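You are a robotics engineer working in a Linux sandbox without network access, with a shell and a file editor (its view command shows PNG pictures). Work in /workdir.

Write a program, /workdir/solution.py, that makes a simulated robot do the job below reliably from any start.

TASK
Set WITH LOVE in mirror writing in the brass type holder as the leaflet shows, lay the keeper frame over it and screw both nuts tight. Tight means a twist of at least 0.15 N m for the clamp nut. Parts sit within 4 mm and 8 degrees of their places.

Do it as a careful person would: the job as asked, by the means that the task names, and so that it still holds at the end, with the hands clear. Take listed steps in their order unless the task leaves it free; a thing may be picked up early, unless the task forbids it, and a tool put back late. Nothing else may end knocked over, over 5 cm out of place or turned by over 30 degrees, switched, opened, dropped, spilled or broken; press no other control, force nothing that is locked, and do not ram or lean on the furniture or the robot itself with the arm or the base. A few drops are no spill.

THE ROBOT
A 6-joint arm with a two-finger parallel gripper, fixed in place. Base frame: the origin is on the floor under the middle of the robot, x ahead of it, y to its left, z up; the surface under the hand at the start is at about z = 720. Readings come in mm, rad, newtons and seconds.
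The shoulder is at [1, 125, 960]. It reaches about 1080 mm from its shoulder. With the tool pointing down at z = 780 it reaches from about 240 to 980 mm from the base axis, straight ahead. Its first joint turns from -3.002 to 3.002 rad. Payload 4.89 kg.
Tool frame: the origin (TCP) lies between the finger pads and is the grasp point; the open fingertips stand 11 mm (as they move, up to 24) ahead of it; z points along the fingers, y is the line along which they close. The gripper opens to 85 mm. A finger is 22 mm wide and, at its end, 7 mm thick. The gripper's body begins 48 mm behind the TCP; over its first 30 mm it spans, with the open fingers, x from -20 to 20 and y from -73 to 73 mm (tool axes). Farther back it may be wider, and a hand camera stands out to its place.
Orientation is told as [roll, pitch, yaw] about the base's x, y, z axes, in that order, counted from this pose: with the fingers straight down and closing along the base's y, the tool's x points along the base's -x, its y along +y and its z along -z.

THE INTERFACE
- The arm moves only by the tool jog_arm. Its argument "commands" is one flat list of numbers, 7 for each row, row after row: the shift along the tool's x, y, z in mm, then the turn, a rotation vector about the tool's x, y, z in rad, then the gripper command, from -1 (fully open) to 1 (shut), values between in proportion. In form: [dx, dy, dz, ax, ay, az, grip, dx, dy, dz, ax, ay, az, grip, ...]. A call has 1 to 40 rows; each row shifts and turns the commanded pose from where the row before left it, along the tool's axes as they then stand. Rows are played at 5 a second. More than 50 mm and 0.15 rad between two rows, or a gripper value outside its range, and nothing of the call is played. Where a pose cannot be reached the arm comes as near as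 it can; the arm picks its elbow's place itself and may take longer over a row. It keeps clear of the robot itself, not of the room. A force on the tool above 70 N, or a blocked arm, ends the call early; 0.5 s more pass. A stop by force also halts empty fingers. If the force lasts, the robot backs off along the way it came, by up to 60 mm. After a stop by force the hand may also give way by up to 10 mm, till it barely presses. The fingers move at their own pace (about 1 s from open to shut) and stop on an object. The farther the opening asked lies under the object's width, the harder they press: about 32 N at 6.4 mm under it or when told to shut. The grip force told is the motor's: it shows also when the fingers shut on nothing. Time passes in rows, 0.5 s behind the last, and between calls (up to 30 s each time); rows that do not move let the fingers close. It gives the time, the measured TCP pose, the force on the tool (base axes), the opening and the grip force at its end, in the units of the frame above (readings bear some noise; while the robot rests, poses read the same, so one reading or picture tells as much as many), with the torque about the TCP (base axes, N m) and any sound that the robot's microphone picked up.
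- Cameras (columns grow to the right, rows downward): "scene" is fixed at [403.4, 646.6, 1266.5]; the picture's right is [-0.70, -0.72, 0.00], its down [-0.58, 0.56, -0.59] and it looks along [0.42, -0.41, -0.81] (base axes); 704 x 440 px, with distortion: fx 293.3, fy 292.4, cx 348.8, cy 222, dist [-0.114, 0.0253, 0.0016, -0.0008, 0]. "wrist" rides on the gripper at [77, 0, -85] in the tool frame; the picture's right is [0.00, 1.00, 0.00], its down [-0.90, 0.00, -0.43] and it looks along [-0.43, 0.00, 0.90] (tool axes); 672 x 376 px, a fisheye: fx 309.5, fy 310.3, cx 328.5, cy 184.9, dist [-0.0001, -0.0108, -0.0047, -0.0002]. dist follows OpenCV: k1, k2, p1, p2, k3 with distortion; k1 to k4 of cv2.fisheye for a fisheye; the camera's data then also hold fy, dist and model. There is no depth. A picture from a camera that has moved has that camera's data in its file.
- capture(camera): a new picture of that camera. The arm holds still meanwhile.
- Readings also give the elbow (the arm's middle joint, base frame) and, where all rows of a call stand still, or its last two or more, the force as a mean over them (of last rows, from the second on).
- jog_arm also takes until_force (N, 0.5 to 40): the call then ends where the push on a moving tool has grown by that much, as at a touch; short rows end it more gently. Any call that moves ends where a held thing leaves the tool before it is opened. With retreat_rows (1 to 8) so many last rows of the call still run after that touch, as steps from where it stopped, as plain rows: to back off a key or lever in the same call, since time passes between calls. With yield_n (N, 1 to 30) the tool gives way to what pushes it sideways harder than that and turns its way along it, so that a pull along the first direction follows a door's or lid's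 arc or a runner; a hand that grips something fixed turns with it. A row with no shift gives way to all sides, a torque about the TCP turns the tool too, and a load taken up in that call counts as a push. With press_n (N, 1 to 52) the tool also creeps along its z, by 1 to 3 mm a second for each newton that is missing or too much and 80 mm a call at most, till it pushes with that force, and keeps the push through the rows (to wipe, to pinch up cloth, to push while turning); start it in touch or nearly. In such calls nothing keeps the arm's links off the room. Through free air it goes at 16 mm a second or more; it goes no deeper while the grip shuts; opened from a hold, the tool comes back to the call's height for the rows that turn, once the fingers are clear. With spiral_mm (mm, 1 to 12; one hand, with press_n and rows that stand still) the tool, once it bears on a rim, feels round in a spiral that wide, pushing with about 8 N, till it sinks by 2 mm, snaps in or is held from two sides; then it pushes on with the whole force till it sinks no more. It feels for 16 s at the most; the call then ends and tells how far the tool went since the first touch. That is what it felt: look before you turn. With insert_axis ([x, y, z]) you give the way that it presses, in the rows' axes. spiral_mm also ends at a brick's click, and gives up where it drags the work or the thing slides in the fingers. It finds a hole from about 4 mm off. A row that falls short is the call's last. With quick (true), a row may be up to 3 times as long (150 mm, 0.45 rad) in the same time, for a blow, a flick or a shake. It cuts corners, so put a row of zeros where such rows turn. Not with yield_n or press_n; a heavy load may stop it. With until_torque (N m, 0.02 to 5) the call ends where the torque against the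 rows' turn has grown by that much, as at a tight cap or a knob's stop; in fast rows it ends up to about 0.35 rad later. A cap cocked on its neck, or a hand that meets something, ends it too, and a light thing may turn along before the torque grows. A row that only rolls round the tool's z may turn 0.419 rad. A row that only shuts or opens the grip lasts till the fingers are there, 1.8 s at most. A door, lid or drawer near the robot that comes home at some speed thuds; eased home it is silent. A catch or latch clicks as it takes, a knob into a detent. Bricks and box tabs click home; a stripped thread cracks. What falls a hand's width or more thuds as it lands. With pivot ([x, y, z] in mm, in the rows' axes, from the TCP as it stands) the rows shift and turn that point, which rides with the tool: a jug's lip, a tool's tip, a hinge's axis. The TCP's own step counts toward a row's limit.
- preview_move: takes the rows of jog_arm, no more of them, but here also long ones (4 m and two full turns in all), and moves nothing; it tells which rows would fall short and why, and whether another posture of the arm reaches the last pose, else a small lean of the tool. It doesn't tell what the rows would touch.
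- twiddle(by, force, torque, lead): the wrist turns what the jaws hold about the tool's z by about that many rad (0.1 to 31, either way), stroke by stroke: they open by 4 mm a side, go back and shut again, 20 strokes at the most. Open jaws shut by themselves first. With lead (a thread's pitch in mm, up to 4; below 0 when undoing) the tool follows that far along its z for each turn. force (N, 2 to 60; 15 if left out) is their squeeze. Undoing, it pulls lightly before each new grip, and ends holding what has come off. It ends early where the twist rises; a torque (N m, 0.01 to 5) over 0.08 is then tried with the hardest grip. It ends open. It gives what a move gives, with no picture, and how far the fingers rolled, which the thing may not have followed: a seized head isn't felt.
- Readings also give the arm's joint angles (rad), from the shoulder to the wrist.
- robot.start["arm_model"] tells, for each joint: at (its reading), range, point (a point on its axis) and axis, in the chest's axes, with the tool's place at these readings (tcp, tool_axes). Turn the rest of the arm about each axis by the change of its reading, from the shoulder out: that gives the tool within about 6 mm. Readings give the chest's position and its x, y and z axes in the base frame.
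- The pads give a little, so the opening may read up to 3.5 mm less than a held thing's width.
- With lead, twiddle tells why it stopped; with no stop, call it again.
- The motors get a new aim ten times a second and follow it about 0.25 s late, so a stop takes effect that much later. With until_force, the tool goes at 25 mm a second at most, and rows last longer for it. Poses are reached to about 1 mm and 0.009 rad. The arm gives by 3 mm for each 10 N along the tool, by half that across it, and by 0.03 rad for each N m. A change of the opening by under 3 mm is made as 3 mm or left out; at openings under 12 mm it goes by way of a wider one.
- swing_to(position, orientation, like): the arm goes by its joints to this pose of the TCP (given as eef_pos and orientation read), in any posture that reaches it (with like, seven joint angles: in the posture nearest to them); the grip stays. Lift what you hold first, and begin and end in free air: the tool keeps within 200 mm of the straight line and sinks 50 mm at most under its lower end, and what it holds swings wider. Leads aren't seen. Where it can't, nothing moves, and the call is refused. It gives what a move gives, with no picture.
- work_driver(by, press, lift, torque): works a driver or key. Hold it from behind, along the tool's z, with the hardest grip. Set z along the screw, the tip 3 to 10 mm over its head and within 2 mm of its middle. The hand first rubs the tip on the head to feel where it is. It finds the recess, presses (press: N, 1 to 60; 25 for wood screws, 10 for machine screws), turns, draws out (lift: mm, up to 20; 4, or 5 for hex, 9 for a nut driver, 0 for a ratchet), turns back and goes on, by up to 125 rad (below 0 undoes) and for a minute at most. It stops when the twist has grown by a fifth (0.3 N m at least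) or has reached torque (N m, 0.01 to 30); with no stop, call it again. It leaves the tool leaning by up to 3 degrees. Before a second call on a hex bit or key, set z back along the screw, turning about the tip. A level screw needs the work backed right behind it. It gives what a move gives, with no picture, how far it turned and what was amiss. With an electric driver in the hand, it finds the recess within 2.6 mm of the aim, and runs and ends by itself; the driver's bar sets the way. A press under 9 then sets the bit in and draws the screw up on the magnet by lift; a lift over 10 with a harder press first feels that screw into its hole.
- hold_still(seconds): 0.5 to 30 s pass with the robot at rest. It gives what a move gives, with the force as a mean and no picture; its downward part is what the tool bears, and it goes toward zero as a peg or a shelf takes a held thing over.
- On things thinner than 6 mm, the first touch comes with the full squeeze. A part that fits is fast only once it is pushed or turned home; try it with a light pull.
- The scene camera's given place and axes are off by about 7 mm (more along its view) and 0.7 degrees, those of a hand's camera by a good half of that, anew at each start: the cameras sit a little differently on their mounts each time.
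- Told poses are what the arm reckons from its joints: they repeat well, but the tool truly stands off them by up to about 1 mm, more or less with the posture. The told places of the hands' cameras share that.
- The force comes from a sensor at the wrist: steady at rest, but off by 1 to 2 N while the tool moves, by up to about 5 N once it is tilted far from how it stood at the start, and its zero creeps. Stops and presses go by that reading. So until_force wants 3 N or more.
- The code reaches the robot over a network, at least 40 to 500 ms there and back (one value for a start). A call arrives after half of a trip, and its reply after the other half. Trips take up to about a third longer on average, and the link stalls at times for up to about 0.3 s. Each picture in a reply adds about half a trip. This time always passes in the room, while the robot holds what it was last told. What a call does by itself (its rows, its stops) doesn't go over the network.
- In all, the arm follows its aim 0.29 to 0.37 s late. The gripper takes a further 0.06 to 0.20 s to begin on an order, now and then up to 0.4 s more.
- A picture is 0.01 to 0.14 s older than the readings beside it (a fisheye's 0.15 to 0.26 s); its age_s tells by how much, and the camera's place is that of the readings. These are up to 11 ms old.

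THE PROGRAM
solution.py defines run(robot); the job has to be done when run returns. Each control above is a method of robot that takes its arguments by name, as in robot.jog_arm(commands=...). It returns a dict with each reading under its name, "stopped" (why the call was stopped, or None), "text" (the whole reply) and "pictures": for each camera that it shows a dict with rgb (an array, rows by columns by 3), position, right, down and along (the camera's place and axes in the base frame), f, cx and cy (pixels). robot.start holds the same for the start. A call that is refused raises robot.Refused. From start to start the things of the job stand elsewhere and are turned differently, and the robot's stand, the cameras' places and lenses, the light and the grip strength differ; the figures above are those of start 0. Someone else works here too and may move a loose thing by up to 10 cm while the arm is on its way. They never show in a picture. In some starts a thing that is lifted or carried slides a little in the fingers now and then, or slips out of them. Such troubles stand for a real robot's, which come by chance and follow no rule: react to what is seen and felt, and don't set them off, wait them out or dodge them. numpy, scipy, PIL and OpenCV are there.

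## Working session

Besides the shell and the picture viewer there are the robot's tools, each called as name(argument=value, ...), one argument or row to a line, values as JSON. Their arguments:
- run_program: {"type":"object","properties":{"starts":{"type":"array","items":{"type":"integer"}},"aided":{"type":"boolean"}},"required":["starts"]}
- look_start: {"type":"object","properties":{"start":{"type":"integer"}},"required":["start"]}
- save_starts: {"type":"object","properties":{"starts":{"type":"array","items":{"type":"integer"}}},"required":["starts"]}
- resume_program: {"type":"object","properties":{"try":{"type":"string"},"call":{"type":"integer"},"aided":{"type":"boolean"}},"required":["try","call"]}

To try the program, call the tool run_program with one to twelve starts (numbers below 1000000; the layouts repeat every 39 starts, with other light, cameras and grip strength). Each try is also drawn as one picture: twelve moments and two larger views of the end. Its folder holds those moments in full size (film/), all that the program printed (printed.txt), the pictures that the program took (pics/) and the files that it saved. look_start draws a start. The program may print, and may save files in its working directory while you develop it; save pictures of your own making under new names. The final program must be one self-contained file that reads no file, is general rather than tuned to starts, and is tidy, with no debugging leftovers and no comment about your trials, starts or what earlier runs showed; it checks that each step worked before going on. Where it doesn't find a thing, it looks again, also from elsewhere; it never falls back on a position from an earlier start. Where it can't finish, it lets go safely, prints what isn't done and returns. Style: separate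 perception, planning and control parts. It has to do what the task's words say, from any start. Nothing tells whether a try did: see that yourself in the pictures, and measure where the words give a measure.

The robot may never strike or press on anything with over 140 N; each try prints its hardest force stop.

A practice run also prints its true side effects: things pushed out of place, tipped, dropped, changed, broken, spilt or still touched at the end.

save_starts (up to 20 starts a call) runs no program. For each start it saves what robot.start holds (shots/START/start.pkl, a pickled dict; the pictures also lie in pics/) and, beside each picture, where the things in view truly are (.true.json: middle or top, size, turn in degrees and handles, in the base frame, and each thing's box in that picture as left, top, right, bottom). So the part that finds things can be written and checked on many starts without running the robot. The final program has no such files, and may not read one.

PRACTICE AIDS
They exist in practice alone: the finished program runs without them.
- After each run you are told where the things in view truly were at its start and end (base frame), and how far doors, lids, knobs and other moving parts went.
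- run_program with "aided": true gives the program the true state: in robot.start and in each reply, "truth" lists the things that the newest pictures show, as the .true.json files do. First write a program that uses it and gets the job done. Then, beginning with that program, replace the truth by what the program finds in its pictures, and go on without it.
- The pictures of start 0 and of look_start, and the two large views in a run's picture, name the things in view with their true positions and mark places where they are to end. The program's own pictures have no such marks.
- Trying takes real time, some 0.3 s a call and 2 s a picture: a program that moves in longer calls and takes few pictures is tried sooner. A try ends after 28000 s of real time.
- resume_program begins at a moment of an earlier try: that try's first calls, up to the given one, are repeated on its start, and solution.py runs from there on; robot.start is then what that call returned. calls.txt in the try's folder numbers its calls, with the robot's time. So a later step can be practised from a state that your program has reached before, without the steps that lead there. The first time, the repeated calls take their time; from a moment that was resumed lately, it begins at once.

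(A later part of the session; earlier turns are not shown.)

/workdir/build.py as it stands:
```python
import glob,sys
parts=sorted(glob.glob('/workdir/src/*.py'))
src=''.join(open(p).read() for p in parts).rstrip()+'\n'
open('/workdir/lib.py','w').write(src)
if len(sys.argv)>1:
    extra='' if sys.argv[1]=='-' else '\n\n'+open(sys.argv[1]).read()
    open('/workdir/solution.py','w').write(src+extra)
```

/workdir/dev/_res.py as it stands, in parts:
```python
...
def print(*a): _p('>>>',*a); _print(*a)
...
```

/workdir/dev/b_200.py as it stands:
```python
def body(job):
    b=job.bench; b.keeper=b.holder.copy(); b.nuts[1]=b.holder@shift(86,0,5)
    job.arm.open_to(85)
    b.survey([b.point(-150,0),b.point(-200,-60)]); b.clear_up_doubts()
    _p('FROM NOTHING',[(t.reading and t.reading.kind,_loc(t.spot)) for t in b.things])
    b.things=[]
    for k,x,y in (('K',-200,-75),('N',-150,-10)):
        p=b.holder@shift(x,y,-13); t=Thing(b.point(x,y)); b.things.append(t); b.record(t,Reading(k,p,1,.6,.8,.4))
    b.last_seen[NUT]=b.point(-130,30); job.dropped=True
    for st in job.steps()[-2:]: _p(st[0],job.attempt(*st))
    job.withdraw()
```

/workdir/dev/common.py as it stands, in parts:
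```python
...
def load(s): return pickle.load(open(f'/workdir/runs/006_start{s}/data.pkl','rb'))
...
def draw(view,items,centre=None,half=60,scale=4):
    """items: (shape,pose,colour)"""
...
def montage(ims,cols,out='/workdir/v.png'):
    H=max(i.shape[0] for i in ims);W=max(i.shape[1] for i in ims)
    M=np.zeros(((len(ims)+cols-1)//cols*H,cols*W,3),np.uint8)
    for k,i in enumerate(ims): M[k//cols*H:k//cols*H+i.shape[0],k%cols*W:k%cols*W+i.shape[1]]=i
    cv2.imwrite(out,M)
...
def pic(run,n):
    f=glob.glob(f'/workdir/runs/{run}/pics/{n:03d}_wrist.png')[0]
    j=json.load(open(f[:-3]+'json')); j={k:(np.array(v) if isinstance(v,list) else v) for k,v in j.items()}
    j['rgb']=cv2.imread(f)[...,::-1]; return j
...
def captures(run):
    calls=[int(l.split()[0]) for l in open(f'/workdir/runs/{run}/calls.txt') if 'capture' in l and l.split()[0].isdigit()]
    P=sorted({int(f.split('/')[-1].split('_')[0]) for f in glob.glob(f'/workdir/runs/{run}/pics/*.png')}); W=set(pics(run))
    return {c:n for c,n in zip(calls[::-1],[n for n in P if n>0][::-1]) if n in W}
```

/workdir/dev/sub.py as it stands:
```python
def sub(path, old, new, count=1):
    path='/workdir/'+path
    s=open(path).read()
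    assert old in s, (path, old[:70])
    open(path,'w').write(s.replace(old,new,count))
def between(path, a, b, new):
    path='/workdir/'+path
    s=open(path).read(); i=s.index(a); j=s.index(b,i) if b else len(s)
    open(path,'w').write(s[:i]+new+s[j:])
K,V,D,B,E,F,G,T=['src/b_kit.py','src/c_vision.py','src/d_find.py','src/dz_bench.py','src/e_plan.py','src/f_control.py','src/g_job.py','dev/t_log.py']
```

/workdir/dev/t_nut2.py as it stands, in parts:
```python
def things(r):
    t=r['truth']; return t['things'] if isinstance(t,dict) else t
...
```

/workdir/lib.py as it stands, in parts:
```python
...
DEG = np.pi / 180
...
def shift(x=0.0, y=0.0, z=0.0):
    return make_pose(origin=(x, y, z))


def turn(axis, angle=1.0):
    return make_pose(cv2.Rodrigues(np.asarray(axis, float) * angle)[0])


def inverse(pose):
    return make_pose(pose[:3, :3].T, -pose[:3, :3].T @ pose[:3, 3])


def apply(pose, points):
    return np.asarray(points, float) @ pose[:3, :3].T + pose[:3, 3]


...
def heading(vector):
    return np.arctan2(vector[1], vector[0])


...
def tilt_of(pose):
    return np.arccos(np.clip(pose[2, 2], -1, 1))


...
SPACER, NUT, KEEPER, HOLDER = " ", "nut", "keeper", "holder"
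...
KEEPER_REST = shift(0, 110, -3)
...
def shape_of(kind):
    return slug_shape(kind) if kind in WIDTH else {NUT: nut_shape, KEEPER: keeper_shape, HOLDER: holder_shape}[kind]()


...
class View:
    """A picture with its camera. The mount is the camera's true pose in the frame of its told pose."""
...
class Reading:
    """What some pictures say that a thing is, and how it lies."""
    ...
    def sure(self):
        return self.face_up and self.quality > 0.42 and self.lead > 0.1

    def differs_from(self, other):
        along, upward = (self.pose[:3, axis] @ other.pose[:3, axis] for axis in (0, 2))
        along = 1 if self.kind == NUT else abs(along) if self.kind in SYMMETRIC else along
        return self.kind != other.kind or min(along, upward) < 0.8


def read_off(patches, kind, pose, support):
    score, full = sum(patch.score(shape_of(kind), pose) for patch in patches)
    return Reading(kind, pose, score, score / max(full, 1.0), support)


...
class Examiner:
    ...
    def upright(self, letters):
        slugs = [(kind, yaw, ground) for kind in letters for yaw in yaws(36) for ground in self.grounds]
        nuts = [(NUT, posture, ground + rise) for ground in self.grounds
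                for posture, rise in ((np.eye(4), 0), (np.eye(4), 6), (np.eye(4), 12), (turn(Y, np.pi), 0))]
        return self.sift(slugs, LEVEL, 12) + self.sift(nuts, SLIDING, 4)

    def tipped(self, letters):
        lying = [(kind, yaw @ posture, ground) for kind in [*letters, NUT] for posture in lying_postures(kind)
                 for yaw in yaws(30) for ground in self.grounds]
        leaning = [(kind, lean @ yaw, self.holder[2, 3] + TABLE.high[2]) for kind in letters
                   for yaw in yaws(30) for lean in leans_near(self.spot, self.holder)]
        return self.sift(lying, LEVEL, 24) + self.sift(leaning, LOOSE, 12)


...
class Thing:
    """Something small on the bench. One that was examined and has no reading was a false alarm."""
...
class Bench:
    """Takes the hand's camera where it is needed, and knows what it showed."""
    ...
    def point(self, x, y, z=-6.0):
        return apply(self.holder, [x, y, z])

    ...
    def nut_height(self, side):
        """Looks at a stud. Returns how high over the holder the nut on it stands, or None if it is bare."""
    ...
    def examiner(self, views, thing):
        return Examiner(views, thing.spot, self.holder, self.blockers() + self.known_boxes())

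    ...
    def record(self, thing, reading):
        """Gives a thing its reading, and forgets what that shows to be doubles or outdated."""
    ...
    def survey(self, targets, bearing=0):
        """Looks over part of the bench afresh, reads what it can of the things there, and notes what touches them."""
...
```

```bash
cd /workdir; grep -H "examine.*'nut'" runs/0[23]*/full.txt runs/040*/full.txt 2>/dev/null | sed 's/:.*yaw/ yaw/' | awk '{print $4,$6,$5,$7,$1}' | sort | awk '{printf "%s %s %s %s %s\n",$1,$2,$3,$4,substr($5,6,12)}' | column -c 200 | head -60
cat > dev/c_nut.py <<'EOF'
from common import *
run='041_start200'
L=pickle.load(open(f'/workdir/runs/{run}/log.pkl','rb'))[0]
C=captures(run); cs=sorted(C)
class FakeArm: opening=85.0; pose=np.eye(4)
b=Bench(FakeArm()); b.holder,b.mount=L['holder'],L['mount']; b.keeper=b.holder.copy()
loc=lambda p: apply(inverse(b.holder),p)
def rd(r): return '%r at %s yaw %.0f T%.0f sc%.0f q%.2f s%.2f'%(r.kind,loc(r.middle),heading((inverse(b.holder)@r.pose)[:3,2])/DEG,tilt_of(r.pose)/DEG,r.score,r.quality,r.support)
ims=[]
for n,k,xy in ((21,4,(-141.4,8.4)),(43,4,(-140.7,16.2)),(100,4,(-141.6,8.3)),(242,2,(-60,-59)),(274,4,(-60,-59))):
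    views=[View(pic(run,C[c]),b.mount,85.0) for c in [c for c in cs if c<=n][-k:]]
    b.things=[]
    if n<200:
        p=b.holder@shift(-149.7,-11,-13)@turn(Z,np.pi); t=Thing(b.point(-149.7,-11)); b.things.append(t); b.record(t,Reading('N',p,1,.6,.8,.4))
    th=Thing(b.point(*xy)); ex=b.examiner(views,th)
    R=ex.upright(['K'])+ex.tipped([])
    R.sort(key=lambda r:-r.score)
    print(n)
    seen=[]
    for r in R:
        if all(r.differs_from(s) for s in seen): seen.append(r); print('   ',rd(r))
    ims+=[draw(v,[(shape_of(seen[0].kind),seen[0].pose,(0,255,0))],th.spot,35,4) for v in views]+[np.zeros((2,2,3),np.uint8)]*(4-k)
montage(ims,4)
EOF
cd dev; time python3 c_nut.py
```

```text
bash: column: command not found
Traceback (most recent call last):
  File "/workdir/dev/c_nut.py", line 16, in <module>
    R=ex.upright(['K'])+ex.tipped([])
      ~~~~~~~~~~^^^^^^^
  File "/workdir/lib.py", line 882, in upright
    return self.sift(slugs, LEVEL, 12) + self.sift(nuts, SLIDING, 4)
           ~~~~~~~~~^^^^^^^^^^^^^^^^^^
  File "/workdir/lib.py", line 874, in sift
    tries.append((*best_shift(self.patches, shape, start, 10), kind))
                   ~~~~~~~~~~^^^^^^^^^^^^^^^^^^^^^^^^^^^^^^^^
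  File "/workdir/lib.py", line 691, in best_shift
    step = patches[0].step
           ~~~~~~~^^^
IndexError: list index out of range

real	0m0.614s
user	0m0.578s
sys	0m0.101s
```

```bash
cd /workdir; grep -H "examine.*'nut'" runs/0[23]*/full.txt runs/040*/full.txt 2>/dev/null | sed 's/:.*yaw/ yaw/' | awk '{print $4,$6,$5,$7}' | sort | paste - - - - - - | head -60; head -30 runs/041_start200/calls.txt; sed -n '1005,1035p' runs/041_start200/calls.txt | cut -c1-100; ls runs/041_start200/pics | head -20; ls runs/041_start200/pics | wc -l; grep -c capture runs/041_start200/calls.txt
```

```text
T0 s0.38 q0.40 l0.01	T0 s0.58 q0.47 l0.13	T0 s0.59 q0.40 l0.58	T0 s0.59 q0.48 l0.16	T0 s0.60 q0.51 l0.17	T0 s0.60 q0.57 l0.90
T0 s0.61 q0.40 l0.69	T0 s0.61 q0.48 l0.92	T0 s0.62 q0.54 l0.79	T0 s0.63 q0.49 l0.85	T0 s0.63 q0.57 l0.79	T0 s0.63 q0.59 l0.82
T0 s0.63 q0.62 l0.90	T0 s0.64 q0.47 l0.69	T0 s0.64 q0.59 l0.82	T0 s0.64 q0.63 l0.81	T0 s0.64 q0.67 l0.79	T0 s0.65 q0.48 l0.90
T0 s0.65 q0.58 l0.91	T0 s0.66 q0.52 l0.82	T0 s0.66 q0.52 l0.90	T0 s0.67 q0.45 l0.75	T0 s0.67 q0.51 l0.88	T0 s0.67 q0.56 l0.80
T0 s0.67 q0.58 l0.80	T0 s0.67 q0.58 l0.89	T0 s0.67 q0.66 l0.85	T0 s0.67 q0.69 l0.83	T0 s0.68 q0.46 l0.53	T0 s0.68 q0.48 l0.52
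T0 s0.68 q0.49 l0.85	T0 s0.68 q0.55 l0.87	T0 s0.68 q0.58 l0.79	T0 s0.68 q0.67 l0.85	T0 s0.69 q0.43 l0.75	T0 s0.69 q0.52 l0.78
T0 s0.69 q0.57 l0.88	T0 s0.69 q0.63 l0.88	T0 s0.69 q0.64 l0.85	T0 s0.70 q0.50 l0.73	T0 s0.70 q0.52 l0.86	T0 s0.70 q0.54 l0.79
T0 s0.70 q0.56 l0.83	T0 s0.70 q0.59 l0.83	T0 s0.71 q0.42 l0.59	T0 s0.71 q0.45 l0.55	T0 s0.71 q0.49 l0.51	T0 s0.71 q0.58 l0.81
T0 s0.71 q0.58 l0.90	T0 s0.71 q0.61 l0.83	T0 s0.72 q0.43 l0.75	T0 s0.72 q0.47 l0.61	T0 s0.72 q0.53 l0.52	T0 s0.72 q0.56 l0.86
T0 s0.72 q0.59 l0.81	T0 s0.72 q0.60 l0.90	T0 s0.72 q0.62 l0.85	T0 s0.72 q0.70 l0.81	T0 s0.73 q0.49 l0.48	T0 s0.73 q0.52 l0.91
T0 s0.73 q0.56 l0.88	T0 s0.73 q0.65 l0.85	T0 s0.74 q0.44 l0.70	T0 s0.74 q0.47 l0.59	T0 s0.74 q0.49 l0.95	T0 s0.74 q0.50 l0.80
T0 s0.74 q0.50 l0.89	T0 s0.74 q0.51 l0.96	T0 s0.74 q0.53 l0.92	T0 s0.74 q0.59 l0.88	T0 s0.74 q0.59 l0.90	T0 s0.74 q0.62 l0.83
T0 s0.74 q0.66 l0.83	T0 s0.75 q0.50 l0.91	T0 s0.75 q0.59 l0.89	T0 s0.75 q0.64 l0.80	T0 s0.75 q0.66 l0.91	T0 s0.76 q0.47 l0.51
T0 s0.76 q0.66 l0.83	T0 s0.77 q0.50 l0.48	T0 s0.78 q0.58 l0.88	T0 s0.80 q0.48 l0.54	T180 s0.47 q0.42 l0.11	T180 s0.47 q0.48 l0.15
T180 s0.48 q0.44 l0.15	T180 s0.48 q0.45 l0.09	T180 s0.49 q0.41 l0.29	T90 s0.63 q0.53 l0.06	T90 s0.64 q0.47 l0.20	T90 s0.65 q0.43 l0.28
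T90 s0.66 q0.45 l0.30	T90 s0.67 q0.44 l0.28	T90 s0.68 q0.50 l0.22	T90 s0.69 q0.45 l0.33	T90 s0.71 q0.56 l0.19	T90 s0.73 q0.59 l0.23
1 4.1 s jog_arm
2 4.2 s capture
3 8.3 s jog_arm
4 8.4 s capture
5 12.0 s jog_arm
6 12.1 s capture
7 13.8 s jog_arm
8 14.0 s capture
9 19.9 s jog_arm
10 20.1 s capture
11 21.8 s jog_arm
12 21.9 s capture
13 25.5 s jog_arm
14 25.6 s capture
15 27.3 s jog_arm
16 27.5 s capture
17 32.4 s jog_arm
18 36.0 s jog_arm
19 37.0 s jog_arm
20 38.2 s jog_arm
21 39.5 s jog_arm
22 45.0 s jog_arm
23 46.2 s jog_arm
24 48.4 s jog_arm
25 51.5 s jog_arm
26 51.7 s capture
27 55.5 s jog_arm
28 55.7 s capture
29 59.5 s jog_arm
30 59.7 s capture
1005 1931.1 s jog_arm
1006 1931.3 s capture
1007 1938.3 s jog_arm
1008 1938.5 s capture
1009 1942.9 s jog_arm
1010 1943.9 s jog_arm
1011 1946.6 s jog_arm
1012 1946.9 s capture
1013 1948.5 s jog_arm
1014 1948.6 s capture
1015 1953.6 s jog_arm
1016 1953.8 s capture
1017 1958.1 s jog_arm
1018 1958.3 s capture
1019 1962.8 s jog_arm
1020 1963.0 s capture
1021 1971.4 s jog_arm
1022 1971.5 s capture
1023 1978.1 s jog_arm
1024 1978.3 s capture
1025 1982.2 s jog_arm
1026 1982.4 s capture
1027 1986.4 s jog_arm
1028 1986.6 s capture
1029 1994.5 s jog_arm
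1030 1994.7 s capture
1031 1998.3 s jog_arm
1032 2001.2 s jog_arm
1033 2001.3 s capture
1034 2006.5 s jog_arm
1035 2006.6 s capture
1079_wrist.json
1079_wrist.png
1081_wrist.json
1081_wrist.png
1083_wrist.json
1083_wrist.png
1085_wrist.json
1085_wrist.png
1087_wrist.json
1087_wrist.png
1089_wrist.json
1089_wrist.png
1091_wrist.json
1091_wrist.png
1093_wrist.json
1093_wrist.png
1095_wrist.json
1095_wrist.png
1097_wrist.json
1097_wrist.png
228
379
```

```bash
cd /workdir/dev; sed -i 's/\[c for c in cs if c<=n\]/[c for c in cs if c<=n+1009]/' c_nut.py; time python3 c_nut.py
```

```text
21
    'nut' at [-142.25    8.35   -7.  ] yaw 113 T0 sc305 q0.40 s0.45
    'nut' at [-139.74   10.98   -2.8 ] yaw -119 T90 sc282 q0.50 s0.59
    'nut' at [-142.33    9.22   -5.66] yaw 147 T180 sc186 q0.27 s0.30
    'K' at [-144.44    5.13   -1.43] yaw 31 T0 sc-111 q-0.13 s0.37
    'K' at [-144.24    5.04   -1.65] yaw 1 T0 sc-114 q-0.13 s0.40
    'K' at [-139.05    8.32   -1.71] yaw -121 T0 sc-199 q-0.15 s0.28
    'K' at [-141.32    6.57   -1.81] yaw 118 T0 sc-205 q-0.17 s0.27
43
    'nut' at [-140.72    9.29   -5.94] yaw 118 T0 sc290 q0.35 s0.32
    'nut' at [-139.94   10.97   -2.59] yaw -120 T90 sc256 q0.45 s0.56
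    'nut' at [-141.8     9.36   -5.97] yaw -72 T180 sc195 q0.27 s0.33
    'K' at [-142.58    3.99   -1.73] yaw 51 T0 sc-111 q-0.12 s0.35
    'K' at [-143.92    4.46   -1.81] yaw 16 T0 sc-135 q-0.16 s0.33
    'K' at [-143.44    4.57   -1.52] yaw 55 T0 sc-182 q-0.19 s0.26
    'K' at [-138.84    7.72   -1.49] yaw -144 T0 sc-205 q-0.16 s0.27
100
    'nut' at [-141.59    8.21   -6.03] yaw 147 T0 sc294 q0.38 s0.46
    'nut' at [-140.08   11.04   -2.86] yaw -119 T90 sc287 q0.48 s0.65
    'nut' at [-140.79    9.17   -6.  ] yaw -118 T180 sc182 q0.25 s0.33
    'K' at [-144.39    4.81   -1.45] yaw 50 T0 sc-117 q-0.14 s0.35
    'K' at [-144.74    4.87   -1.53] yaw 113 T0 sc-125 q-0.15 s0.36
    'K' at [-140.24    7.43   -1.5 ] yaw -105 T0 sc-178 q-0.15 s0.30
242
    'nut' at [-60.76 -56.61  -2.22] yaw -77 T90 sc232 q0.56 s0.66
    'nut' at [-60.18 -58.84  -5.72] yaw 168 T0 sc218 q0.41 s0.41
    'nut' at [-59.53 -61.31  -2.13] yaw 104 T90 sc147 q0.38 s0.52
    'nut' at [-61.31 -56.85  -5.07] yaw -43 T180 sc112 q0.23 s0.32
    'K' at [-59.75 -58.76  -1.8 ] yaw 115 T0 sc-145 q-0.17 s0.25
    'K' at [-60.29 -56.98  -1.59] yaw -122 T0 sc-149 q-0.18 s0.26
    'K' at [-59.71 -60.99  -1.87] yaw 34 T0 sc-154 q-0.18 s0.22
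    'K' at [-59.41 -62.35  -1.62] yaw -173 T0 sc-164 q-0.20 s0.24
274
    'nut' at [-60.45 -58.87  -2.77] yaw -44 T90 sc336 q0.46 s0.65
    'nut' at [-56.96 -62.33  -2.67] yaw 135 T90 sc193 q0.27 s0.51
    'nut' at [-58.59 -60.79  -6.46] yaw -161 T0 sc192 q0.18 s0.35
    'nut' at [-60.64 -60.43  -4.77] yaw -172 T180 sc109 q0.11 s0.32
    'K' at [-64.26 -58.99  -1.58] yaw -112 T0 sc-264 q-0.17 s0.29
    'K' at [-61.25 -56.25  -1.38] yaw -176 T0 sc-280 q-0.18 s0.30
    'K' at [-60.93 -59.96  -1.85] yaw -79 T0 sc-294 q-0.19 s0.26
    'K' at [-57.95 -61.39  -2.11] yaw 118 T0 sc-295 q-0.19 s0.24
real	0m7.651s
user	0m7.741s
sys	0m0.068s
```

View /workdir/v.png

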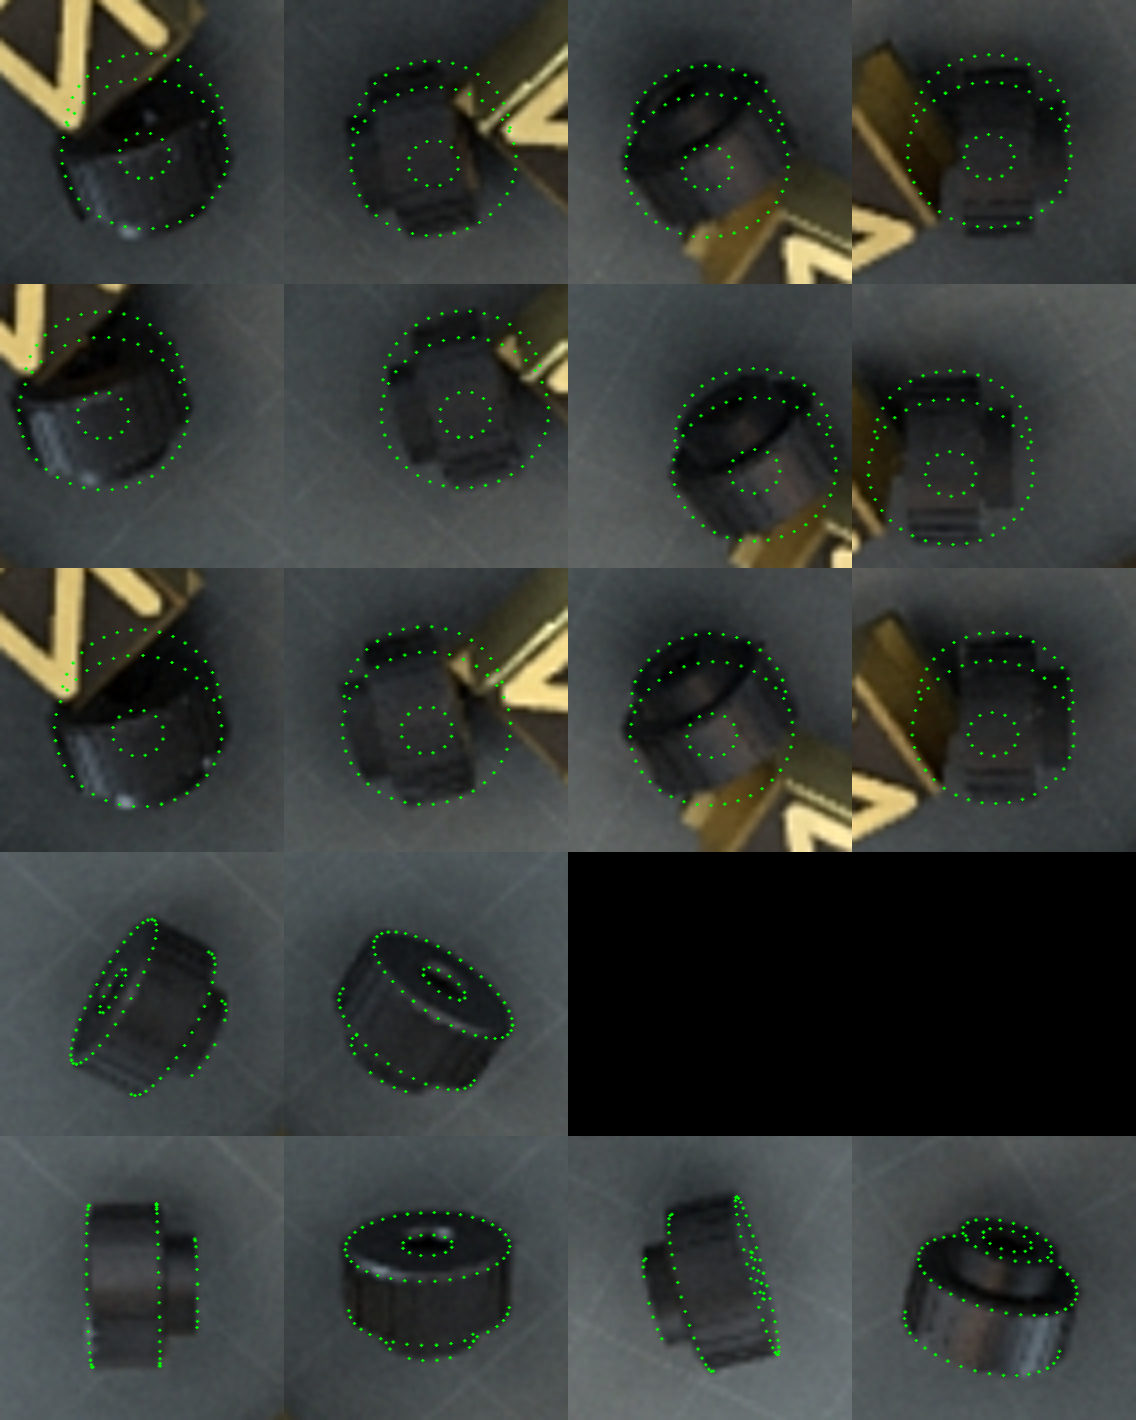

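```bash
cd /workdir/dev; cat > c_nut2.py <<'EOF'
from common import *
import re,os
from multiprocessing import Pool
class FakeArm: opening=85.0; pose=np.eye(4)
def work(run):
    out=[]
    try: L=pickle.load(open(f'/workdir/runs/{run}/log.pkl','rb'))[0]
    except Exception: return out
    C=captures(run); cs=sorted(C); T=open(f'/workdir/runs/{run}/full.txt').read().splitlines()
    nlast=int(T[-1][1:].split()[0]); total=max(int(l.split()[0]) for l in open(f'/workdir/runs/{run}/calls.txt') if l.split()[0].isdigit()); off=total-nlast
    b=Bench(FakeArm()); b.holder,b.mount=L['holder'],L['mount']; b.keeper=b.holder.copy()
    prev=0
    for l in T:
        if not l.startswith('['): continue
        n=int(l[1:].split()[0])
        m=re.match(r"\[(\d+) .*examine \[\s*(\S+)\s+(\S+?)\s*\] 'nut' at .* T(\d+) q(\S+) s(\S+) l(\S+)",l)
        if m and abs(abs(float(m[2]))-190)+abs(float(m[3])-70)>8:
            k=[c for c in cs if prev+off<c<=n+off][-4:]
            if len(k)>=2:
                views=[View(pic(run,C[c]),b.mount,85.0) for c in k]
                th=Thing(b.point(float(m[2]),float(m[3]))); ex=b.examiner(views,th)
                R=[r for r in ex.upright(['I'])+ex.tipped([]) if r.kind==NUT]
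                s=''
                for t in (0,90,180):
                    Q=[r for r in R if abs(tilt_of(r.pose)/DEG-t)<30]
                    r=max(Q,key=lambda r:r.score*r.support if r.score>0 else r.score)
                    s+='  T%d sc%4.0f s%.2f m%4.0f'%(t,r.score,r.support,r.score*r.support)
                a=max(R,key=lambda r:r.score); c=max(R,key=lambda r:r.score*r.support)
                out.append('%s %d nv%d was T%s | %s | %.0f -> %.0f'%(run,n,len(k),m[4],s,tilt_of(a.pose)/DEG,tilt_of(c.pose)/DEG))
        prev=n
    return out
runs=[r for r in sorted(os.listdir('/workdir/runs')) if os.path.exists(f'/workdir/runs/{r}/full.txt') and r>'015']
with Pool(4) as P:
    for o in P.imap(work,runs):
        for l in o: print(l,flush=True)
EOF
nproc; time python3 c_nut2.py
```

```text
2multiprocessing.pool.RemoteTraceback: 
"""
Traceback (most recent call last):
  File "/workdir/dev/c_nut2.py", line 26, in work
    r=max(Q,key=lambda r:r.score*r.support if r.score>0 else r.score)
ValueError: max() iterable argument is empty
"""

The above exception was the direct cause of the following exception:

Traceback (most recent call last):
  File "/workdir/dev/c_nut2.py", line 34, in <module>
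    for o in P.imap(work,runs):
             ~~~~~~^^^^^^^^^^^
ValueError: max() iterable argument is empty

real	0m1.661s
user	0m2.348s
sys	0m0.231s
```

```bash
cd /workdir/dev; python3 - <<'EOF'
s=open('c_nut2.py').read()
s=s.replace("                    r=max(Q,key","                    if not Q: s+='  T%d --'%t; continue\n                    r=max(Q,key").replace("Pool(4)","Pool(2)")
open('c_nut2.py','w').write(s)
EOF
time python3 c_nut2.py
```

```text
019_start0 659 nv2 was T0 |   T0 sc 260 s0.70 m 181  T90 --  T180 sc 124 s0.52 m  64 | 0 -> 0
019_start0 679 nv2 was T0 |   T0 sc 261 s0.74 m 193  T90 --  T180 sc 129 s0.51 m  66 | 0 -> 0
019_start0 764 nv2 was T0 |   T0 sc 264 s0.72 m 191  T90 --  T180 sc 133 s0.49 m  65 | 0 -> 0
019_start0 768 nv2 was T0 |   T0 sc 267 s0.69 m 183  T90 --  T180 sc 121 s0.50 m  61 | 0 -> 0
019_start0 802 nv2 was T0 |   T0 sc 231 s0.72 m 165  T90 --  T180 sc  87 s0.39 m  34 | 0 -> 0
019_start0 809 nv2 was T0 |   T0 sc 216 s0.72 m 156  T90 --  T180 sc  85 s0.49 m  41 | 0 -> 0
019_start0 816 nv2 was T0 |   T0 sc 230 s0.71 m 163  T90 --  T180 sc  76 s0.39 m  29 | 0 -> 0
019_start0 823 nv2 was T0 |   T0 sc 227 s0.71 m 161  T90 --  T180 sc  87 s0.48 m  42 | 0 -> 0
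019_start1 599 nv2 was T0 |   T0 sc 257 s0.65 m 167  T90 --  T180 sc 132 s0.48 m  63 | 0 -> 0
019_start1 619 nv2 was T0 |   T0 sc 271 s0.68 m 186  T90 --  T180 sc 146 s0.48 m  70 | 0 -> 0
019_start1 720 nv2 was T0 |   T0 sc 254 s0.66 m 167  T90 --  T180 sc 132 s0.48 m  63 | 0 -> 0
019_start1 724 nv2 was T0 |   T0 sc 257 s0.69 m 177  T90 --  T180 sc 136 s0.49 m  67 | 0 -> 0
019_start1 810 nv2 was T0 |   T0 sc 261 s0.66 m 173  T90 --  T180 sc 135 s0.47 m  63 | 0 -> 0
019_start1 814 nv2 was T0 |   T0 sc 250 s0.66 m 164  T90 --  T180 sc 149 s0.53 m  79 | 0 -> 0
019_start1 904 nv2 was T0 |   T0 sc 257 s0.71 m 181  T90 --  T180 sc 132 s0.45 m  59 | 0 -> 0
019_start1 908 nv2 was T0 |   T0 sc 265 s0.69 m 182  T90 --  T180 sc 158 s0.49 m  78 | 0 -> 0
019_start1 998 nv2 was T0 |   T0 sc 247 s0.68 m 169  T90 --  T180 sc 133 s0.47 m  63 | 0 -> 0
019_start1 1002 nv2 was T0 |   T0 sc 258 s0.64 m 166  T90 --  T180 sc 125 s0.48 m  61 | 0 -> 0
019_start1 1087 nv2 was T0 |   T0 sc 240 s0.68 m 162  T90 --  T180 sc 133 s0.42 m  56 | 0 -> 0
019_start1 1091 nv2 was T0 |   T0 sc 271 s0.65 m 175  T90 --  T180 sc 150 s0.49 m  74 | 0 -> 0
028_start8 323 nv2 was T0 |   T0 sc 219 s0.57 m 125  T90 --  T180 sc 220 s0.52 m 114 | 180 -> 0
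028_start8 327 nv2 was T0 |   T0 sc 214 s0.59 m 127  T90 --  T180 sc 215 s0.59 m 126 | 180 -> 0
028_start8 363 nv2 was T0 |   T0 sc 201 s0.64 m 128  T90 --  T180 sc 221 s0.55 m 121 | 180 -> 0
028_start8 407 nv4 was T180 |   T0 sc 273 s0.38 m 105  T90 --  T180 sc 403 s0.50 m 203 | 180 -> 180
028_start8 429 nv4 was T90 |   T0 sc 255 s0.26 m  66  T90 sc 337 s0.66 m 221  T180 sc 107 s0.32 m  35 | 90 -> 90
028_start8 433 nv2 was T0 |   T0 sc 245 s0.68 m 167  T90 --  T180 sc 113 s0.48 m  54 | 0 -> 0
028_start8 466 nv4 was T90 |   T0 sc 248 s0.29 m  73  T90 sc 336 s0.68 m 228  T180 sc  96 s0.31 m  30 | 90 -> 90
028_start8 486 nv4 was T90 |   T0 sc 247 s0.37 m  92  T90 sc 350 s0.66 m 230  T180 sc 118 s0.30 m  35 | 90 -> 90
028_start8 494 nv4 was T90 |   T0 sc 253 s0.36 m  92  T90 sc 340 s0.68 m 231  T180 sc 115 s0.31 m  36 | 90 -> 90
028_start8 509 nv2 was T0 |   T0 sc 259 s0.72 m 187  T90 --  T180 sc 133 s0.50 m  66 | 0 -> 0
028_start8 513 nv2 was T0 |   T0 sc 262 s0.75 m 197  T90 --  T180 sc 142 s0.50 m  72 | 0 -> 0
028_start8 609 nv4 was T0 |   T0 sc 399 s0.64 m 255  T90 --  T180 sc 188 s0.46 m  87 | 0 -> 0
029_start8 343 nv4 was T180 |   T0 sc 342 s0.38 m 131  T90 --  T180 sc 411 s0.53 m 217 | 180 -> 180
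029_start8 351 nv4 was T180 |   T0 sc 335 s0.38 m 127  T90 --  T180 sc 419 s0.54 m 228 | 180 -> 180
029_start8 373 nv4 was T90 |   T0 sc 354 s0.36 m 129  T90 sc 448 s0.73 m 328  T180 sc 195 s0.30 m  59 | 90 -> 90
029_start8 381 nv4 was T90 |   T0 sc 342 s0.33 m 112  T90 sc 419 s0.73 m 305  T180 sc 185 s0.29 m  54 | 90 -> 90
029_start8 397 nv2 was T0 |   T0 sc 244 s0.76 m 185  T90 --  T180 sc 114 s0.51 m  58 | 0 -> 0
029_start8 401 nv2 was T0 |   T0 sc 241 s0.69 m 166  T90 --  T180 sc 112 s0.49 m  54 | 0 -> 0
029_start8 447 nv2 was T0 |   T0 sc 253 s0.74 m 187  T90 --  T180 sc 110 s0.48 m  52 | 0 -> 0
029_start8 451 nv2 was T0 |   T0 sc 255 s0.80 m 204  T90 --  T180 sc 110 s0.49 m  54 | 0 -> 0
029_start8 534 nv4 was T90 |   T0 sc 297 s0.39 m 117  T90 sc 368 s0.64 m 237  T180 sc 119 s0.31 m  37 | 90 -> 90
029_start8 542 nv4 was T90 |   T0 sc 303 s0.43 m 131  T90 sc 383 s0.68 m 261  T180 sc 170 s0.36 m  61 | 90 -> 90
029_start8 560 nv2 was T0 |   T0 sc 221 s0.73 m 161  T90 --  T180 sc 106 s0.45 m  47 | 0 -> 0
029_start8 564 nv2 was T0 |   T0 sc 232 s0.72 m 167  T90 --  T180 sc 101 s0.45 m  45 | 0 -> 0
029_start8 648 nv4 was T180 |   T0 sc 374 s0.44 m 163  T90 --  T180 sc 433 s0.49 m 214 | 180 -> 180
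029_start8 652 nv2 was T0 |   T0 sc 242 s0.72 m 174  T90 --  T180 sc 101 s0.51 m  52 | 0 -> 0
029_start8 696 nv4 was T180 |   T0 sc 368 s0.48 m 177  T90 --  T180 sc 427 s0.49 m 208 | 180 -> 180
029_start8 716 nv4 was T0 |   T0 sc 425 s0.40 m 170  T90 sc 421 s0.65 m 273  T180 sc 192 s0.30 m  58 | 0 -> 90
029_start8 724 nv4 was T90 |   T0 sc 385 s0.40 m 154  T90 sc 411 s0.64 m 264  T180 sc 189 s0.30 m  57 | 90 -> 90
029_start8 740 nv2 was T0 |   T0 sc 262 s0.72 m 189  T90 --  T180 sc 123 s0.49 m  60 | 0 -> 0
029_start8 744 nv2 was T0 |   T0 sc 274 s0.78 m 213  T90 --  T180 sc 134 s0.50 m  67 | 0 -> 0
041_start200 21 nv4 was T0 |   T0 sc 265 s0.40 m 105  T90 sc 310 s0.62 m 191  T180 sc 168 s0.34 m  57 | 90 -> 90
041_start200 100 nv4 was T0 |   T0 sc 248 s0.30 m  75  T90 sc 327 s0.62 m 203  T180 sc 166 s0.34 m  57 | 90 -> 90
041_start200 116 nv4 was T0 |   T0 sc 223 s0.33 m  74  T90 sc 281 s0.61 m 170  T180 sc 173 s0.36 m  63 | 90 -> 90
041_start200 242 nv2 was T0 |   T0 sc 220 s0.40 m  89  T90 sc 234 s0.69 m 163  T180 sc 113 s0.33 m  37 | 90 -> 90
041_start200 246 nv2 was T0 |   T0 sc 224 s0.45 m 102  T90 sc 241 s0.68 m 164  T180 sc 105 s0.36 m  38 | 90 -> 90
041_start200 274 nv4 was T90 |   T0 sc 196 s0.30 m  59  T90 sc 344 s0.67 m 231  T180 sc  92 s0.31 m  29 | 90 -> 90
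041_start200 301 nv4 was T90 |   T0 sc 212 s0.28 m  60  T90 sc 346 s0.62 m 215  T180 sc  89 s0.30 m  27 | 90 -> 90
041_start200 317 nv2 was T0 |   T0 sc 316 s0.74 m 235  T90 --  T180 sc 195 s0.53 m 103 | 0 -> 0
041_start200 321 nv2 was T0 |   T0 sc 292 s0.71 m 206  T90 --  T180 sc 203 s0.52 m 104 | 0 -> 0
real	0m31.826s
user	1m0.537s
sys	0m0.460s
```

```bash
cd /workdir; grep -H "examine.*' at" runs/0[23]*/full.txt runs/04*/full.txt 2>/dev/null | grep -v "'nut'" | sed "s/:.*\] '\(.\)' at.*yaw/ [\1] yaw/; s/\[ \]/[_]/" | awk '$5=="T0"{print $7,$6,$8,$2}' | sort | head -40 | paste - - - - -; grep -h "examine.*' at" runs/0[23]*/full.txt runs/04*/full.txt | wc -l
```

```text
s0.35 q0.29 l0.02 [K]	s0.35 q0.48 l0.03 [K]	s0.39 q0.54 l0.03 [K]	s0.41 q0.49 l0.04 [K]	s0.42 q0.42 l0.13 [K]
s0.42 q0.60 l0.67 [K]	s0.57 q0.63 l0.63 [_]	s0.58 q0.55 l0.27 [V]	s0.58 q0.55 l0.33 [H]	s0.58 q0.63 l0.41 [V]
s0.59 q0.54 l0.21 [E]	s0.60 q0.62 l0.65 [_]	s0.60 q0.64 l0.83 [_]	s0.61 q0.44 l0.40 [I]	s0.61 q0.48 l0.28 [L]
s0.61 q0.51 l0.37 [K]	s0.62 q0.59 l0.48 [W]	s0.62 q0.61 l0.52 [_]	s0.62 q0.61 l0.79 [_]	s0.62 q0.66 l0.77 [_]
s0.63 q0.48 l0.53 [I]	s0.64 q0.53 l0.34 [L]	s0.64 q0.59 l0.48 [W]	s0.64 q0.61 l0.58 [_]	s0.64 q0.63 l0.25 [E]
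s0.64 q0.63 l0.33 [O]	s0.64 q0.65 l0.23 [L]	s0.65 q0.60 l0.76 [_]	s0.65 q0.62 l0.25 [L]	s0.65 q0.64 l0.37 [O]
s0.66 q0.58 l0.51 [_]	s0.66 q0.62 l0.63 [_]	s0.66 q0.64 l0.59 [_]	s0.66 q0.64 l0.75 [_]	s0.66 q0.66 l0.41 [W]
s0.66 q0.66 l0.42 [W]	s0.66 q0.67 l0.37 [O]	s0.66 q0.67 l0.63 [_]	s0.67 q0.55 l0.24 [T]	s0.67 q0.57 l0.24 [E]
725
```

```bash
cd /workdir/dev; python3 - <<'EOF'
from sub import *
sub(D,'''        return self.face_up and self.quality > 0.42 and self.lead > 0.1
''','''        clear = self.lead > (0.25 if self.kind == NUT else 0.1)
        return clear and self.face_up and self.quality > 0.42 and self.support > 0.5
''')
sub(D,'''    score, full = sum(patch.score(shape_of(kind), pose) for patch in patches)
    return Reading(kind, pose, score, score / max(full, 1.0), support)
''','''    """A nut makes much the same black blob however it lies, so with a nut the edges count the more."""
    score, full = sum(patch.score(shape_of(kind), pose) for patch in patches)
    weight = support / 0.7 if kind == NUT and score > 0 else 1.0
    return Reading(kind, pose, weight * score, score / max(full, 1.0), support)
''')
EOF
cd ..; python3 build.py -; cd dev
cat > c_sure.py <<'EOF'
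from common import *
import os,re
from multiprocessing import Pool
class FakeArm: opening=85.0; pose=np.eye(4)
def work(run):
    L=pickle.load(open(f'/workdir/runs/{run}/log.pkl','rb'))[0]
    C=captures(run); cs=sorted(C); T=open(f'/workdir/runs/{run}/full.txt').read().splitlines()
    b=Bench(FakeArm()); b.holder,b.mount=L['holder'],L['mount']; b.keeper=b.holder@KEEPER_REST
    n=[int(l[1:].split()[0]) for l in T if 'survey' in l][0]
    Q=[c for c in cs if c<=n][-7:]; b.look=lambda *a: View(pic(run,C[Q.pop(0)]),b.mount,85.0)
    b.survey([0]*7)
    s=run+' '+' '.join('%s%s'%(x.reading.kind,'' if x.sure else '!(q%.2f s%.2f l%.2f)'%(x.reading.quality,x.reading.support,x.reading.lead)) if x.reading else '?' for x in b.things)+' min s %.2f'%min(x.reading.support for x in b.things if x.reading)
    # the studs
    b.things=[]; b.line=pickle.load(open(f'/workdir/runs/{run}/log.pkl','rb'))[-1]['line']
    for l in T:
        m=re.match(r"\[(\d+) .*stud (\S+) (\S+) ",l)
        if m:
            Q=[c for c in cs if c<=int(m[1])][-2:]; b.look=lambda *a: View(pic(run,C[Q.pop(0)]),b.mount,85.0)
            h=b.nut_height(int(m[2])); s+=' | %s>%s'%(m[3][:4],str(h)[:4])
    return s
runs=[r for r in sorted(os.listdir('/workdir/runs')) if os.path.exists(f'/workdir/runs/{r}/full.txt') and '030'<r<'040' and 'holder rough' in open(f'/workdir/runs/{r}/full.txt').read()]
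with Pool(2) as P:
    for o in P.imap(work,runs): print(o,flush=True)
EOF
time python3 c_sure.py
```

```text
030_start41 K T L N H   I O V W E nut nut min s 0.67 | None>None | 10.8>10.8 | 4.75>4.77 | None>None | 10.1>10.1 | 4.85>4.86
030_start42 K H L N I O E V T W nut nut   min s 0.83 | None>None | 10.2>10.2 | 4.28>4.27 | None>None | 10.3>10.4 | 4.65>4.20
030_start43 K W O T N L V   I E nut nut H min s 0.64
030_start44 K  !(q0.32 s0.45 l0.21) N O V L H T W   nut E nut min s 0.45 | None>None | 11.0>11.0 | 4.75>4.84 | None>None | 10.8>10.8 | 4.79>4.79
030_start46 K T I N ?   H O L W nut nut min s 0.78 | None>None | 10.9>11.2 | 5.50>5.25 | None>None | 11.1>11.0 | 4.99>5.13
030_start48 K ? E V N L I T   W O nut nut ? min s 0.79
030_start49 K ? T N W H L O I V   nut nut ? min s 0.64 | None>None | 10.4>10.5 | 4.76>4.76 | None>None | 10.5>10.4 | 4.89>4.86
030_start68 K W N T H I L O E nut   V nut min s 0.63 | None>None | 10.7>10.8 | 4.78>4.79 | None>None | 11.0>10.5 | 4.61>4.68
033_start43 K W O T N L V   I E nut nut H min s 0.61 | None>None | 11.4>11.1 | 4.65>4.79 | None>None | 10.5>10.4 | 5.14>5.16
033_start48 K ? E V N L I T   W O nut nut ? min s 0.80 | None>None | 10.8>10.8 | 4.98>4.91 | None>None | 10.9>10.8 | 4.61>4.34
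033_start50 K T N V H E W I L  !(q0.31 s0.80 l0.84) O nut nut min s 0.75 | None>None | 10.4>10.4 | 4.73>4.68 | None>None | 10.7>10.6 | 4.82>4.69
033_start53 V K O T ? N I E W H nut nut   ? min s 0.63 | None>None | 10.2>10.2 | 4.46>4.49 | None>None | 10.8>10.8 | 4.89>4.92
033_start54 K H N V T E I  !(q0.32 s0.62 l0.83) O W L nut nut  !(q0.32 s0.61 l0.82) min s 0.61 | None>None | 10.4>10.3 | 3.94>3.99 | None>None | 10.6>9.92 | 4.52>4.24
033_start55 K L O N ? T   V H I E nut nut W min s 0.67 | None>None | 10.2>10.3 | 4.71>4.65 | None>None | 9.95>9.96 | 4.73>4.74
033_start56 K O T N ? V L   W E I nut nut min s 0.59 | None>None | 9.99>10.0 | 4.68>4.69 | None>None | 10.2>10.2 | 4.42>4.42
033_start59 K E V N W L I O T   H nut nut min s 0.74 | None>None | 10.4>10.4 | 4.82>4.86 | None>None | 10.7>10.7 | 4.90>4.91
037_start63 K E N ? T O   V H W nut nut L min s 0.76
037_start64 V K   L N T I H O E W nut nut min s 0.56 | None>None | 10.1>10.2 | 4.74>4.60 | None>None | 10.8>10.9 | 4.58>4.58
037_start65 K ? W V N L   I O H  !(q0.30 s0.45 l0.17) nut nut min s 0.45 | None>None | 10.1>10.1 | 4.42>3.95 | None>None | 10.7>10.7 | 4.50>4.55
037_start66 K V N W H T L O   E nut nut I min s 0.66 | None>None | 10.4>10.4 | 3.86>3.90 | None>None | 10.2>10.2 | 4.49>4.51
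037_start67 K W T!(q0.18 s0.53 l0.26) N O E   I V H L nut nut min s 0.53 | None>None | 10.6>10.6 | 5.34>5.42 | None>None | 10.2>10.1 | 4.72>4.41
037_start69 K W H N L O E I V   nut nut T min s 0.79 | None>None | 10.5>10.5 | 4.59>4.55 | None>None | 10.6>10.6 | 4.96>4.76
037_start70 K ? H N   L T V E ? nut nut I min s 0.56 | None>None | 10.6>10.7 | 4.59>4.58 | None>None | 10.7>10.5 | 4.36>4.34
037_start75 K V O E N W   T I L H nut nut min s 0.73 | None>None | 10.7>10.7 | 5.06>5.02 | None>None | 10.6>10.7 | 4.77>4.97multiprocessing.pool.RemoteTraceback: 
"""
Traceback (most recent call last):
  File "/workdir/dev/c_sure.py", line 6, in work
    L=pickle.load(open(f'/workdir/runs/{run}/log.pkl','rb'))[0]
      ~~~~~~~~~~~~~~~~~~~~~~~~~~~~~~~~~~~~~~~~~~~~~~~~~~~~~~^^^
IndexError: list index out of range
"""

The above exception was the direct cause of the following exception:

Traceback (most recent call last):
  File "/workdir/dev/c_sure.py", line 23, in <module>
    for o in P.imap(work,runs): print(o,flush=True)
             ~~~~~~^^^^^^^^^^^
IndexError: list index out of range

real	3m20.601s
user	6m24.230s
sys	0m3.024s
```

```bash
cd /workdir; cp -r src /tmp/src_042; cd dev && python3 mk_resume.py 040_start200 b_200.py; md5sum ../solution.py
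```

```text
692849432bced434c6f2faf8bc6c4cae  ../solution.py
```

resume_program(
  try="040_start200",
  call=1009,
)

```text
start 200: the program ran to its end; ended at 2817 s after 466 calls; force stops 0; side effects: none; picture: runs/042_start200/film.png
truly, at the start (base frame, mm): letter w slug middle [701.0, 449.0, 741.0], turned 148.0 degrees; letter i slug middle [702.0, 311.0, 732.0], turned -36.0 degrees; letter t slug middle [732.0, 418.0, 741.0], turned -97.0 degrees; letter h slug middle [525.0, 725.0, 741.0], turned -69.0 degrees; spacer slug middle [824.0, 323.0, 738.0], turned -89.0 degrees; letter l slug middle [583.0, 475.0, 741.0], turned 96.0 degrees; letter o slug middle [532.0, 542.0, 741.0], turned -16.0 degrees; letter v slug middle [817.0, 418.0, 741.0], turned -132.0 degrees; letter e slug middle [655.0, 510.0, 741.0], turned 110.0 degrees; keeper frame middle [816.0, 605.0, 742.0], turned -45.0 degrees; clamp nut middle [654.0, 711.0, 749.0], turned -45.0 degrees; clamp nut middle [923.0, 442.0, 749.0], turned -45.0 degrees; letter k slug middle [544.0, 615.0, 741.0], turned -45.0 degrees; letter n slug middle [626.0, 626.0, 741.0], turned -45.0 degrees
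truly, at the end (base frame, mm): letter w slug middle [777.0, 488.0, 749.0], turned -45.0 degrees; letter i slug middle [766.0, 500.0, 749.0], turned 135.0 degrees; letter t slug middle [758.0, 508.0, 749.0], turned -45.0 degrees; letter h slug middle [747.0, 519.0, 749.0], turned 135.0 degrees; spacer slug middle [738.0, 528.0, 746.0], turned -45.0 degrees; letter l slug middle [732.0, 534.0, 749.0], turned -45.0 degrees; letter o slug middle [721.0, 545.0, 749.0], turned 135.0 degrees; letter v slug middle [709.0, 557.0, 749.0], turned -45.0 degrees; letter e slug middle [699.0, 567.0, 749.0], turned -45.0 degrees; keeper frame middle [739.0, 527.0, 746.0], turned -45.0 degrees; clamp nut middle [678.0, 588.0, 756.0], turned 160.0 degrees; clamp nut middle [799.0, 466.0, 756.0], turned -139.0 degrees; letter n slug middle [625.0, 626.0, 741.0], turned -45.0 degrees; letter k slug middle [544.0, 615.0, 741.0], turned -45.0 degrees; type holder middle [739.0, 527.0, 745.0], turned -45.0 degrees; type kit board middle [746.0, 534.0, 733.0], turned -45.0 degrees
Could not yet screw the second nut tight: the clamp nut does not go down into its place.
Could not yet screw the second nut tight: a move was cut short (stopped in row 4: the held thing left the tool; the commanded pose is now the measured one).
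A nut is down on the keeper frame and holds 0.35 N m.
```

```bash
cd /workdir; python3 build.py -; grep -v "held d\|feel True .* w 2[0-9]" runs/042_start200/full.txt | cut -c1-200; grep -c "held d" runs/042_start200/full.txt; grep "feel" runs/042_start200/full.txt | head -12
```

```text
[5 1948s]   survey K(-200,-75)0.69 | N(-150,-11)0.70 | ?(-190,70)
[13 1972s]   examine [-189.9   71.6] none
[21 1996s]   examine [-140.   11.] 'nut' at [-140.    11.    -2.6] yaw -120 T90 q0.45 s0.60 l0.18
[21 1996s] FROM NOTHING [('K', array([-199.7,  -75.2,   -6. ])), ('N', array([-149.7,  -11.1,   -6. ])), (None, array([-189.9,   71.6,   -6. ])), ('nut', array([-140.,   11.,   -6.]))]
[26 2009s]   stud -1 None 'nut' at [-86.7  -0.   19.7] yaw 0 T0 q-0.60 s0.18 l1.00
[35 2019s]   survey K(-200,-75)0.66 | N(-150,-11)0.64 | ?(-190,71) | ?(-137,15)
[43 2041s]   examine [-140.3   11. ] 'nut' at [-140.3   11.    -2.7] yaw -119 T90 q0.48 s0.58 l0.35
[51 2066s]   examine [-190.    71.6] none
[59 2091s]   examine [-141.6    8.3] 'nut' at [-141.6    8.3   -5.9] yaw 45 T0 q0.36 s0.39 l0.44
[59 2091s]   take 'nut' lean 0 open 34 span 21.6
[64 2109s]     feel False [-138.    12.2   18. ] left 0.4 w 34.5
[66 2112s]   took w 23.2 F 34
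[162 2233s] >>> Could not yet screw the second nut tight: the clamp nut does not go down into its place.
[163 2235s]   put [-60. -60. -13.] T0
[174 2260s]   stud -1 None 'nut' at [-85.8   0.3  16. ] yaw -0 T0 q-0.61 s0.18 l1.00
[178 2266s]   newcomers [array([-57.1, -45. ,   2. ]), array([-121.8,    3.1,    9.1])]
[187 2287s]   examine [-60.9 -56.5] 'nut' at [-60.9 -56.5  -2.7] yaw -78 T90 q0.46 s0.69 l0.54
[195 2310s]   examine [-60.9 -56.1] 'nut' at [-60.9 -56.1  -2.8] yaw 102 T90 q0.47 s0.70 l0.57
[195 2310s]   take 'nut' lean 36 open 33.6 span 21.6
[201 2328s]     feel False [-57.4 -71.8  13.9] left 0.3 w 33.5
[203 2331s]   took w 22.0 F 34
[203 2331s]   put [-60. -60. -13.] T0
[212 2361s]   examine [-60.4 -61.1] 'nut' at [-60.4 -61.1  -6.8] yaw 45 T0 q0.64 s0.79 l0.63
[216 2370s]   examine [-60.5 -60.9] 'nut' at [-60.5 -60.9  -7. ] yaw 45 T0 q0.59 s0.75 l0.58
[216 2370s]   take 'nut' lean 0 open 34 span 21.6
[220 2379s]     feel False [-61.  -60.9  16.9] left 0.6 w 33.5
[222 2382s] STOP stopped in row 4: the held thing left the tool; the commanded pose is now the measured one
[222 2382s] >>> Could not yet screw the second nut tight: a move was cut short (stopped in row 4: the held thing left the tool; the commanded pose is now the measured one).
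[230 2398s]   stud -1 None 'nut' at [-85.8   0.2  16.2] yaw -0 T0 q-0.61 s0.21 l1.00
[234 2405s]   newcomers [array([-122.1,    2.6,    9. ]), array([-56.7, -49.7,   1.1])]
[239 2414s]   examine [-60.  -61.8] 'nut' at [-60.  -61.8  -6.6] yaw 45 T0 q0.57 s0.67 l0.53
[239 2414s]   take 'nut' lean 0 open 34 span 21.6
[243 2422s]     feel False [-59.9 -61.2  16.9] left 0.6 w 33.5
[245 2426s]   took w 21.2 F 34
[257 2449s]   stud -1 11.165856124503193 'nut' at [-85.3  -0.4  18.2] yaw -0 T0 q0.44 s0.72 l1.00
[261 2460s]     feel False [-85.2   0.3  42.8] left 1.0 w 27.5
[435 2764s]   twist 0.250, F 34 [-85.8   0.5  36.6]
[446 2779s]   twist 0.350, F 33 [-86.1  -0.1  36.6]
[453 2791s]   stud -1 4.687548218216989 'nut' at [-85.5  -0.1  11.7] yaw -0 T0 q0.33 s0.69 l1.00
[453 2791s] >>> A nut is down on the keeper frame and holds 0.35 N m.
[453 2791s] screw the second nut tight True
[458 2801s]   examine [-200.1  -75. ] 'K' at [-200.1  -75.    -2.1] yaw -0 T0 q0.75 s0.80 l0.32
[463 2812s]   examine [-150.1  -10.8] 'N' at [-150.1  -10.8   -2.1] yaw 180 T0 q0.75 s0.81 l0.46
[463 2812s] see that the spare letters are in place True
[466 2817s] cpu 45
23
[64 2109s]     feel False [-138.    12.2   18. ] left 0.4 w 34.5
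[71 2125s]     feel True [-91.   -0.2  49. ] left 10.5 w 23.2
[75 2129s]     feel True [-90.9  -0.6  49. ] left 10.3 w 23.2
[80 2136s]     feel True [-90.2  -0.1  48.9] left 9.8 w 23.2
[84 2140s]     feel True [-91.3   0.8  48.9] left 10.2 w 23.2
[88 2145s]     feel True [-90.8  -1.4  48.8] left 10.4 w 23.2
[92 2150s]     feel True [-92.3  -0.8  49. ] left 10.1 w 23.2
[96 2154s]     feel True [-90.6   0.3  48.7] left 10.3 w 23.2
[100 2159s]     feel True [-90.1  -1.6  48.9] left 10.3 w 23.2
[104 2164s]     feel True [-92.4   0.8  48.9] left 10.3 w 23.2
[108 2169s]     feel True [-92.1  -1.6  48.7] left 10.0 w 23.2
[112 2173s]     feel True [-89.3  -0.5  48.8] left 10.2 w 23.2
```

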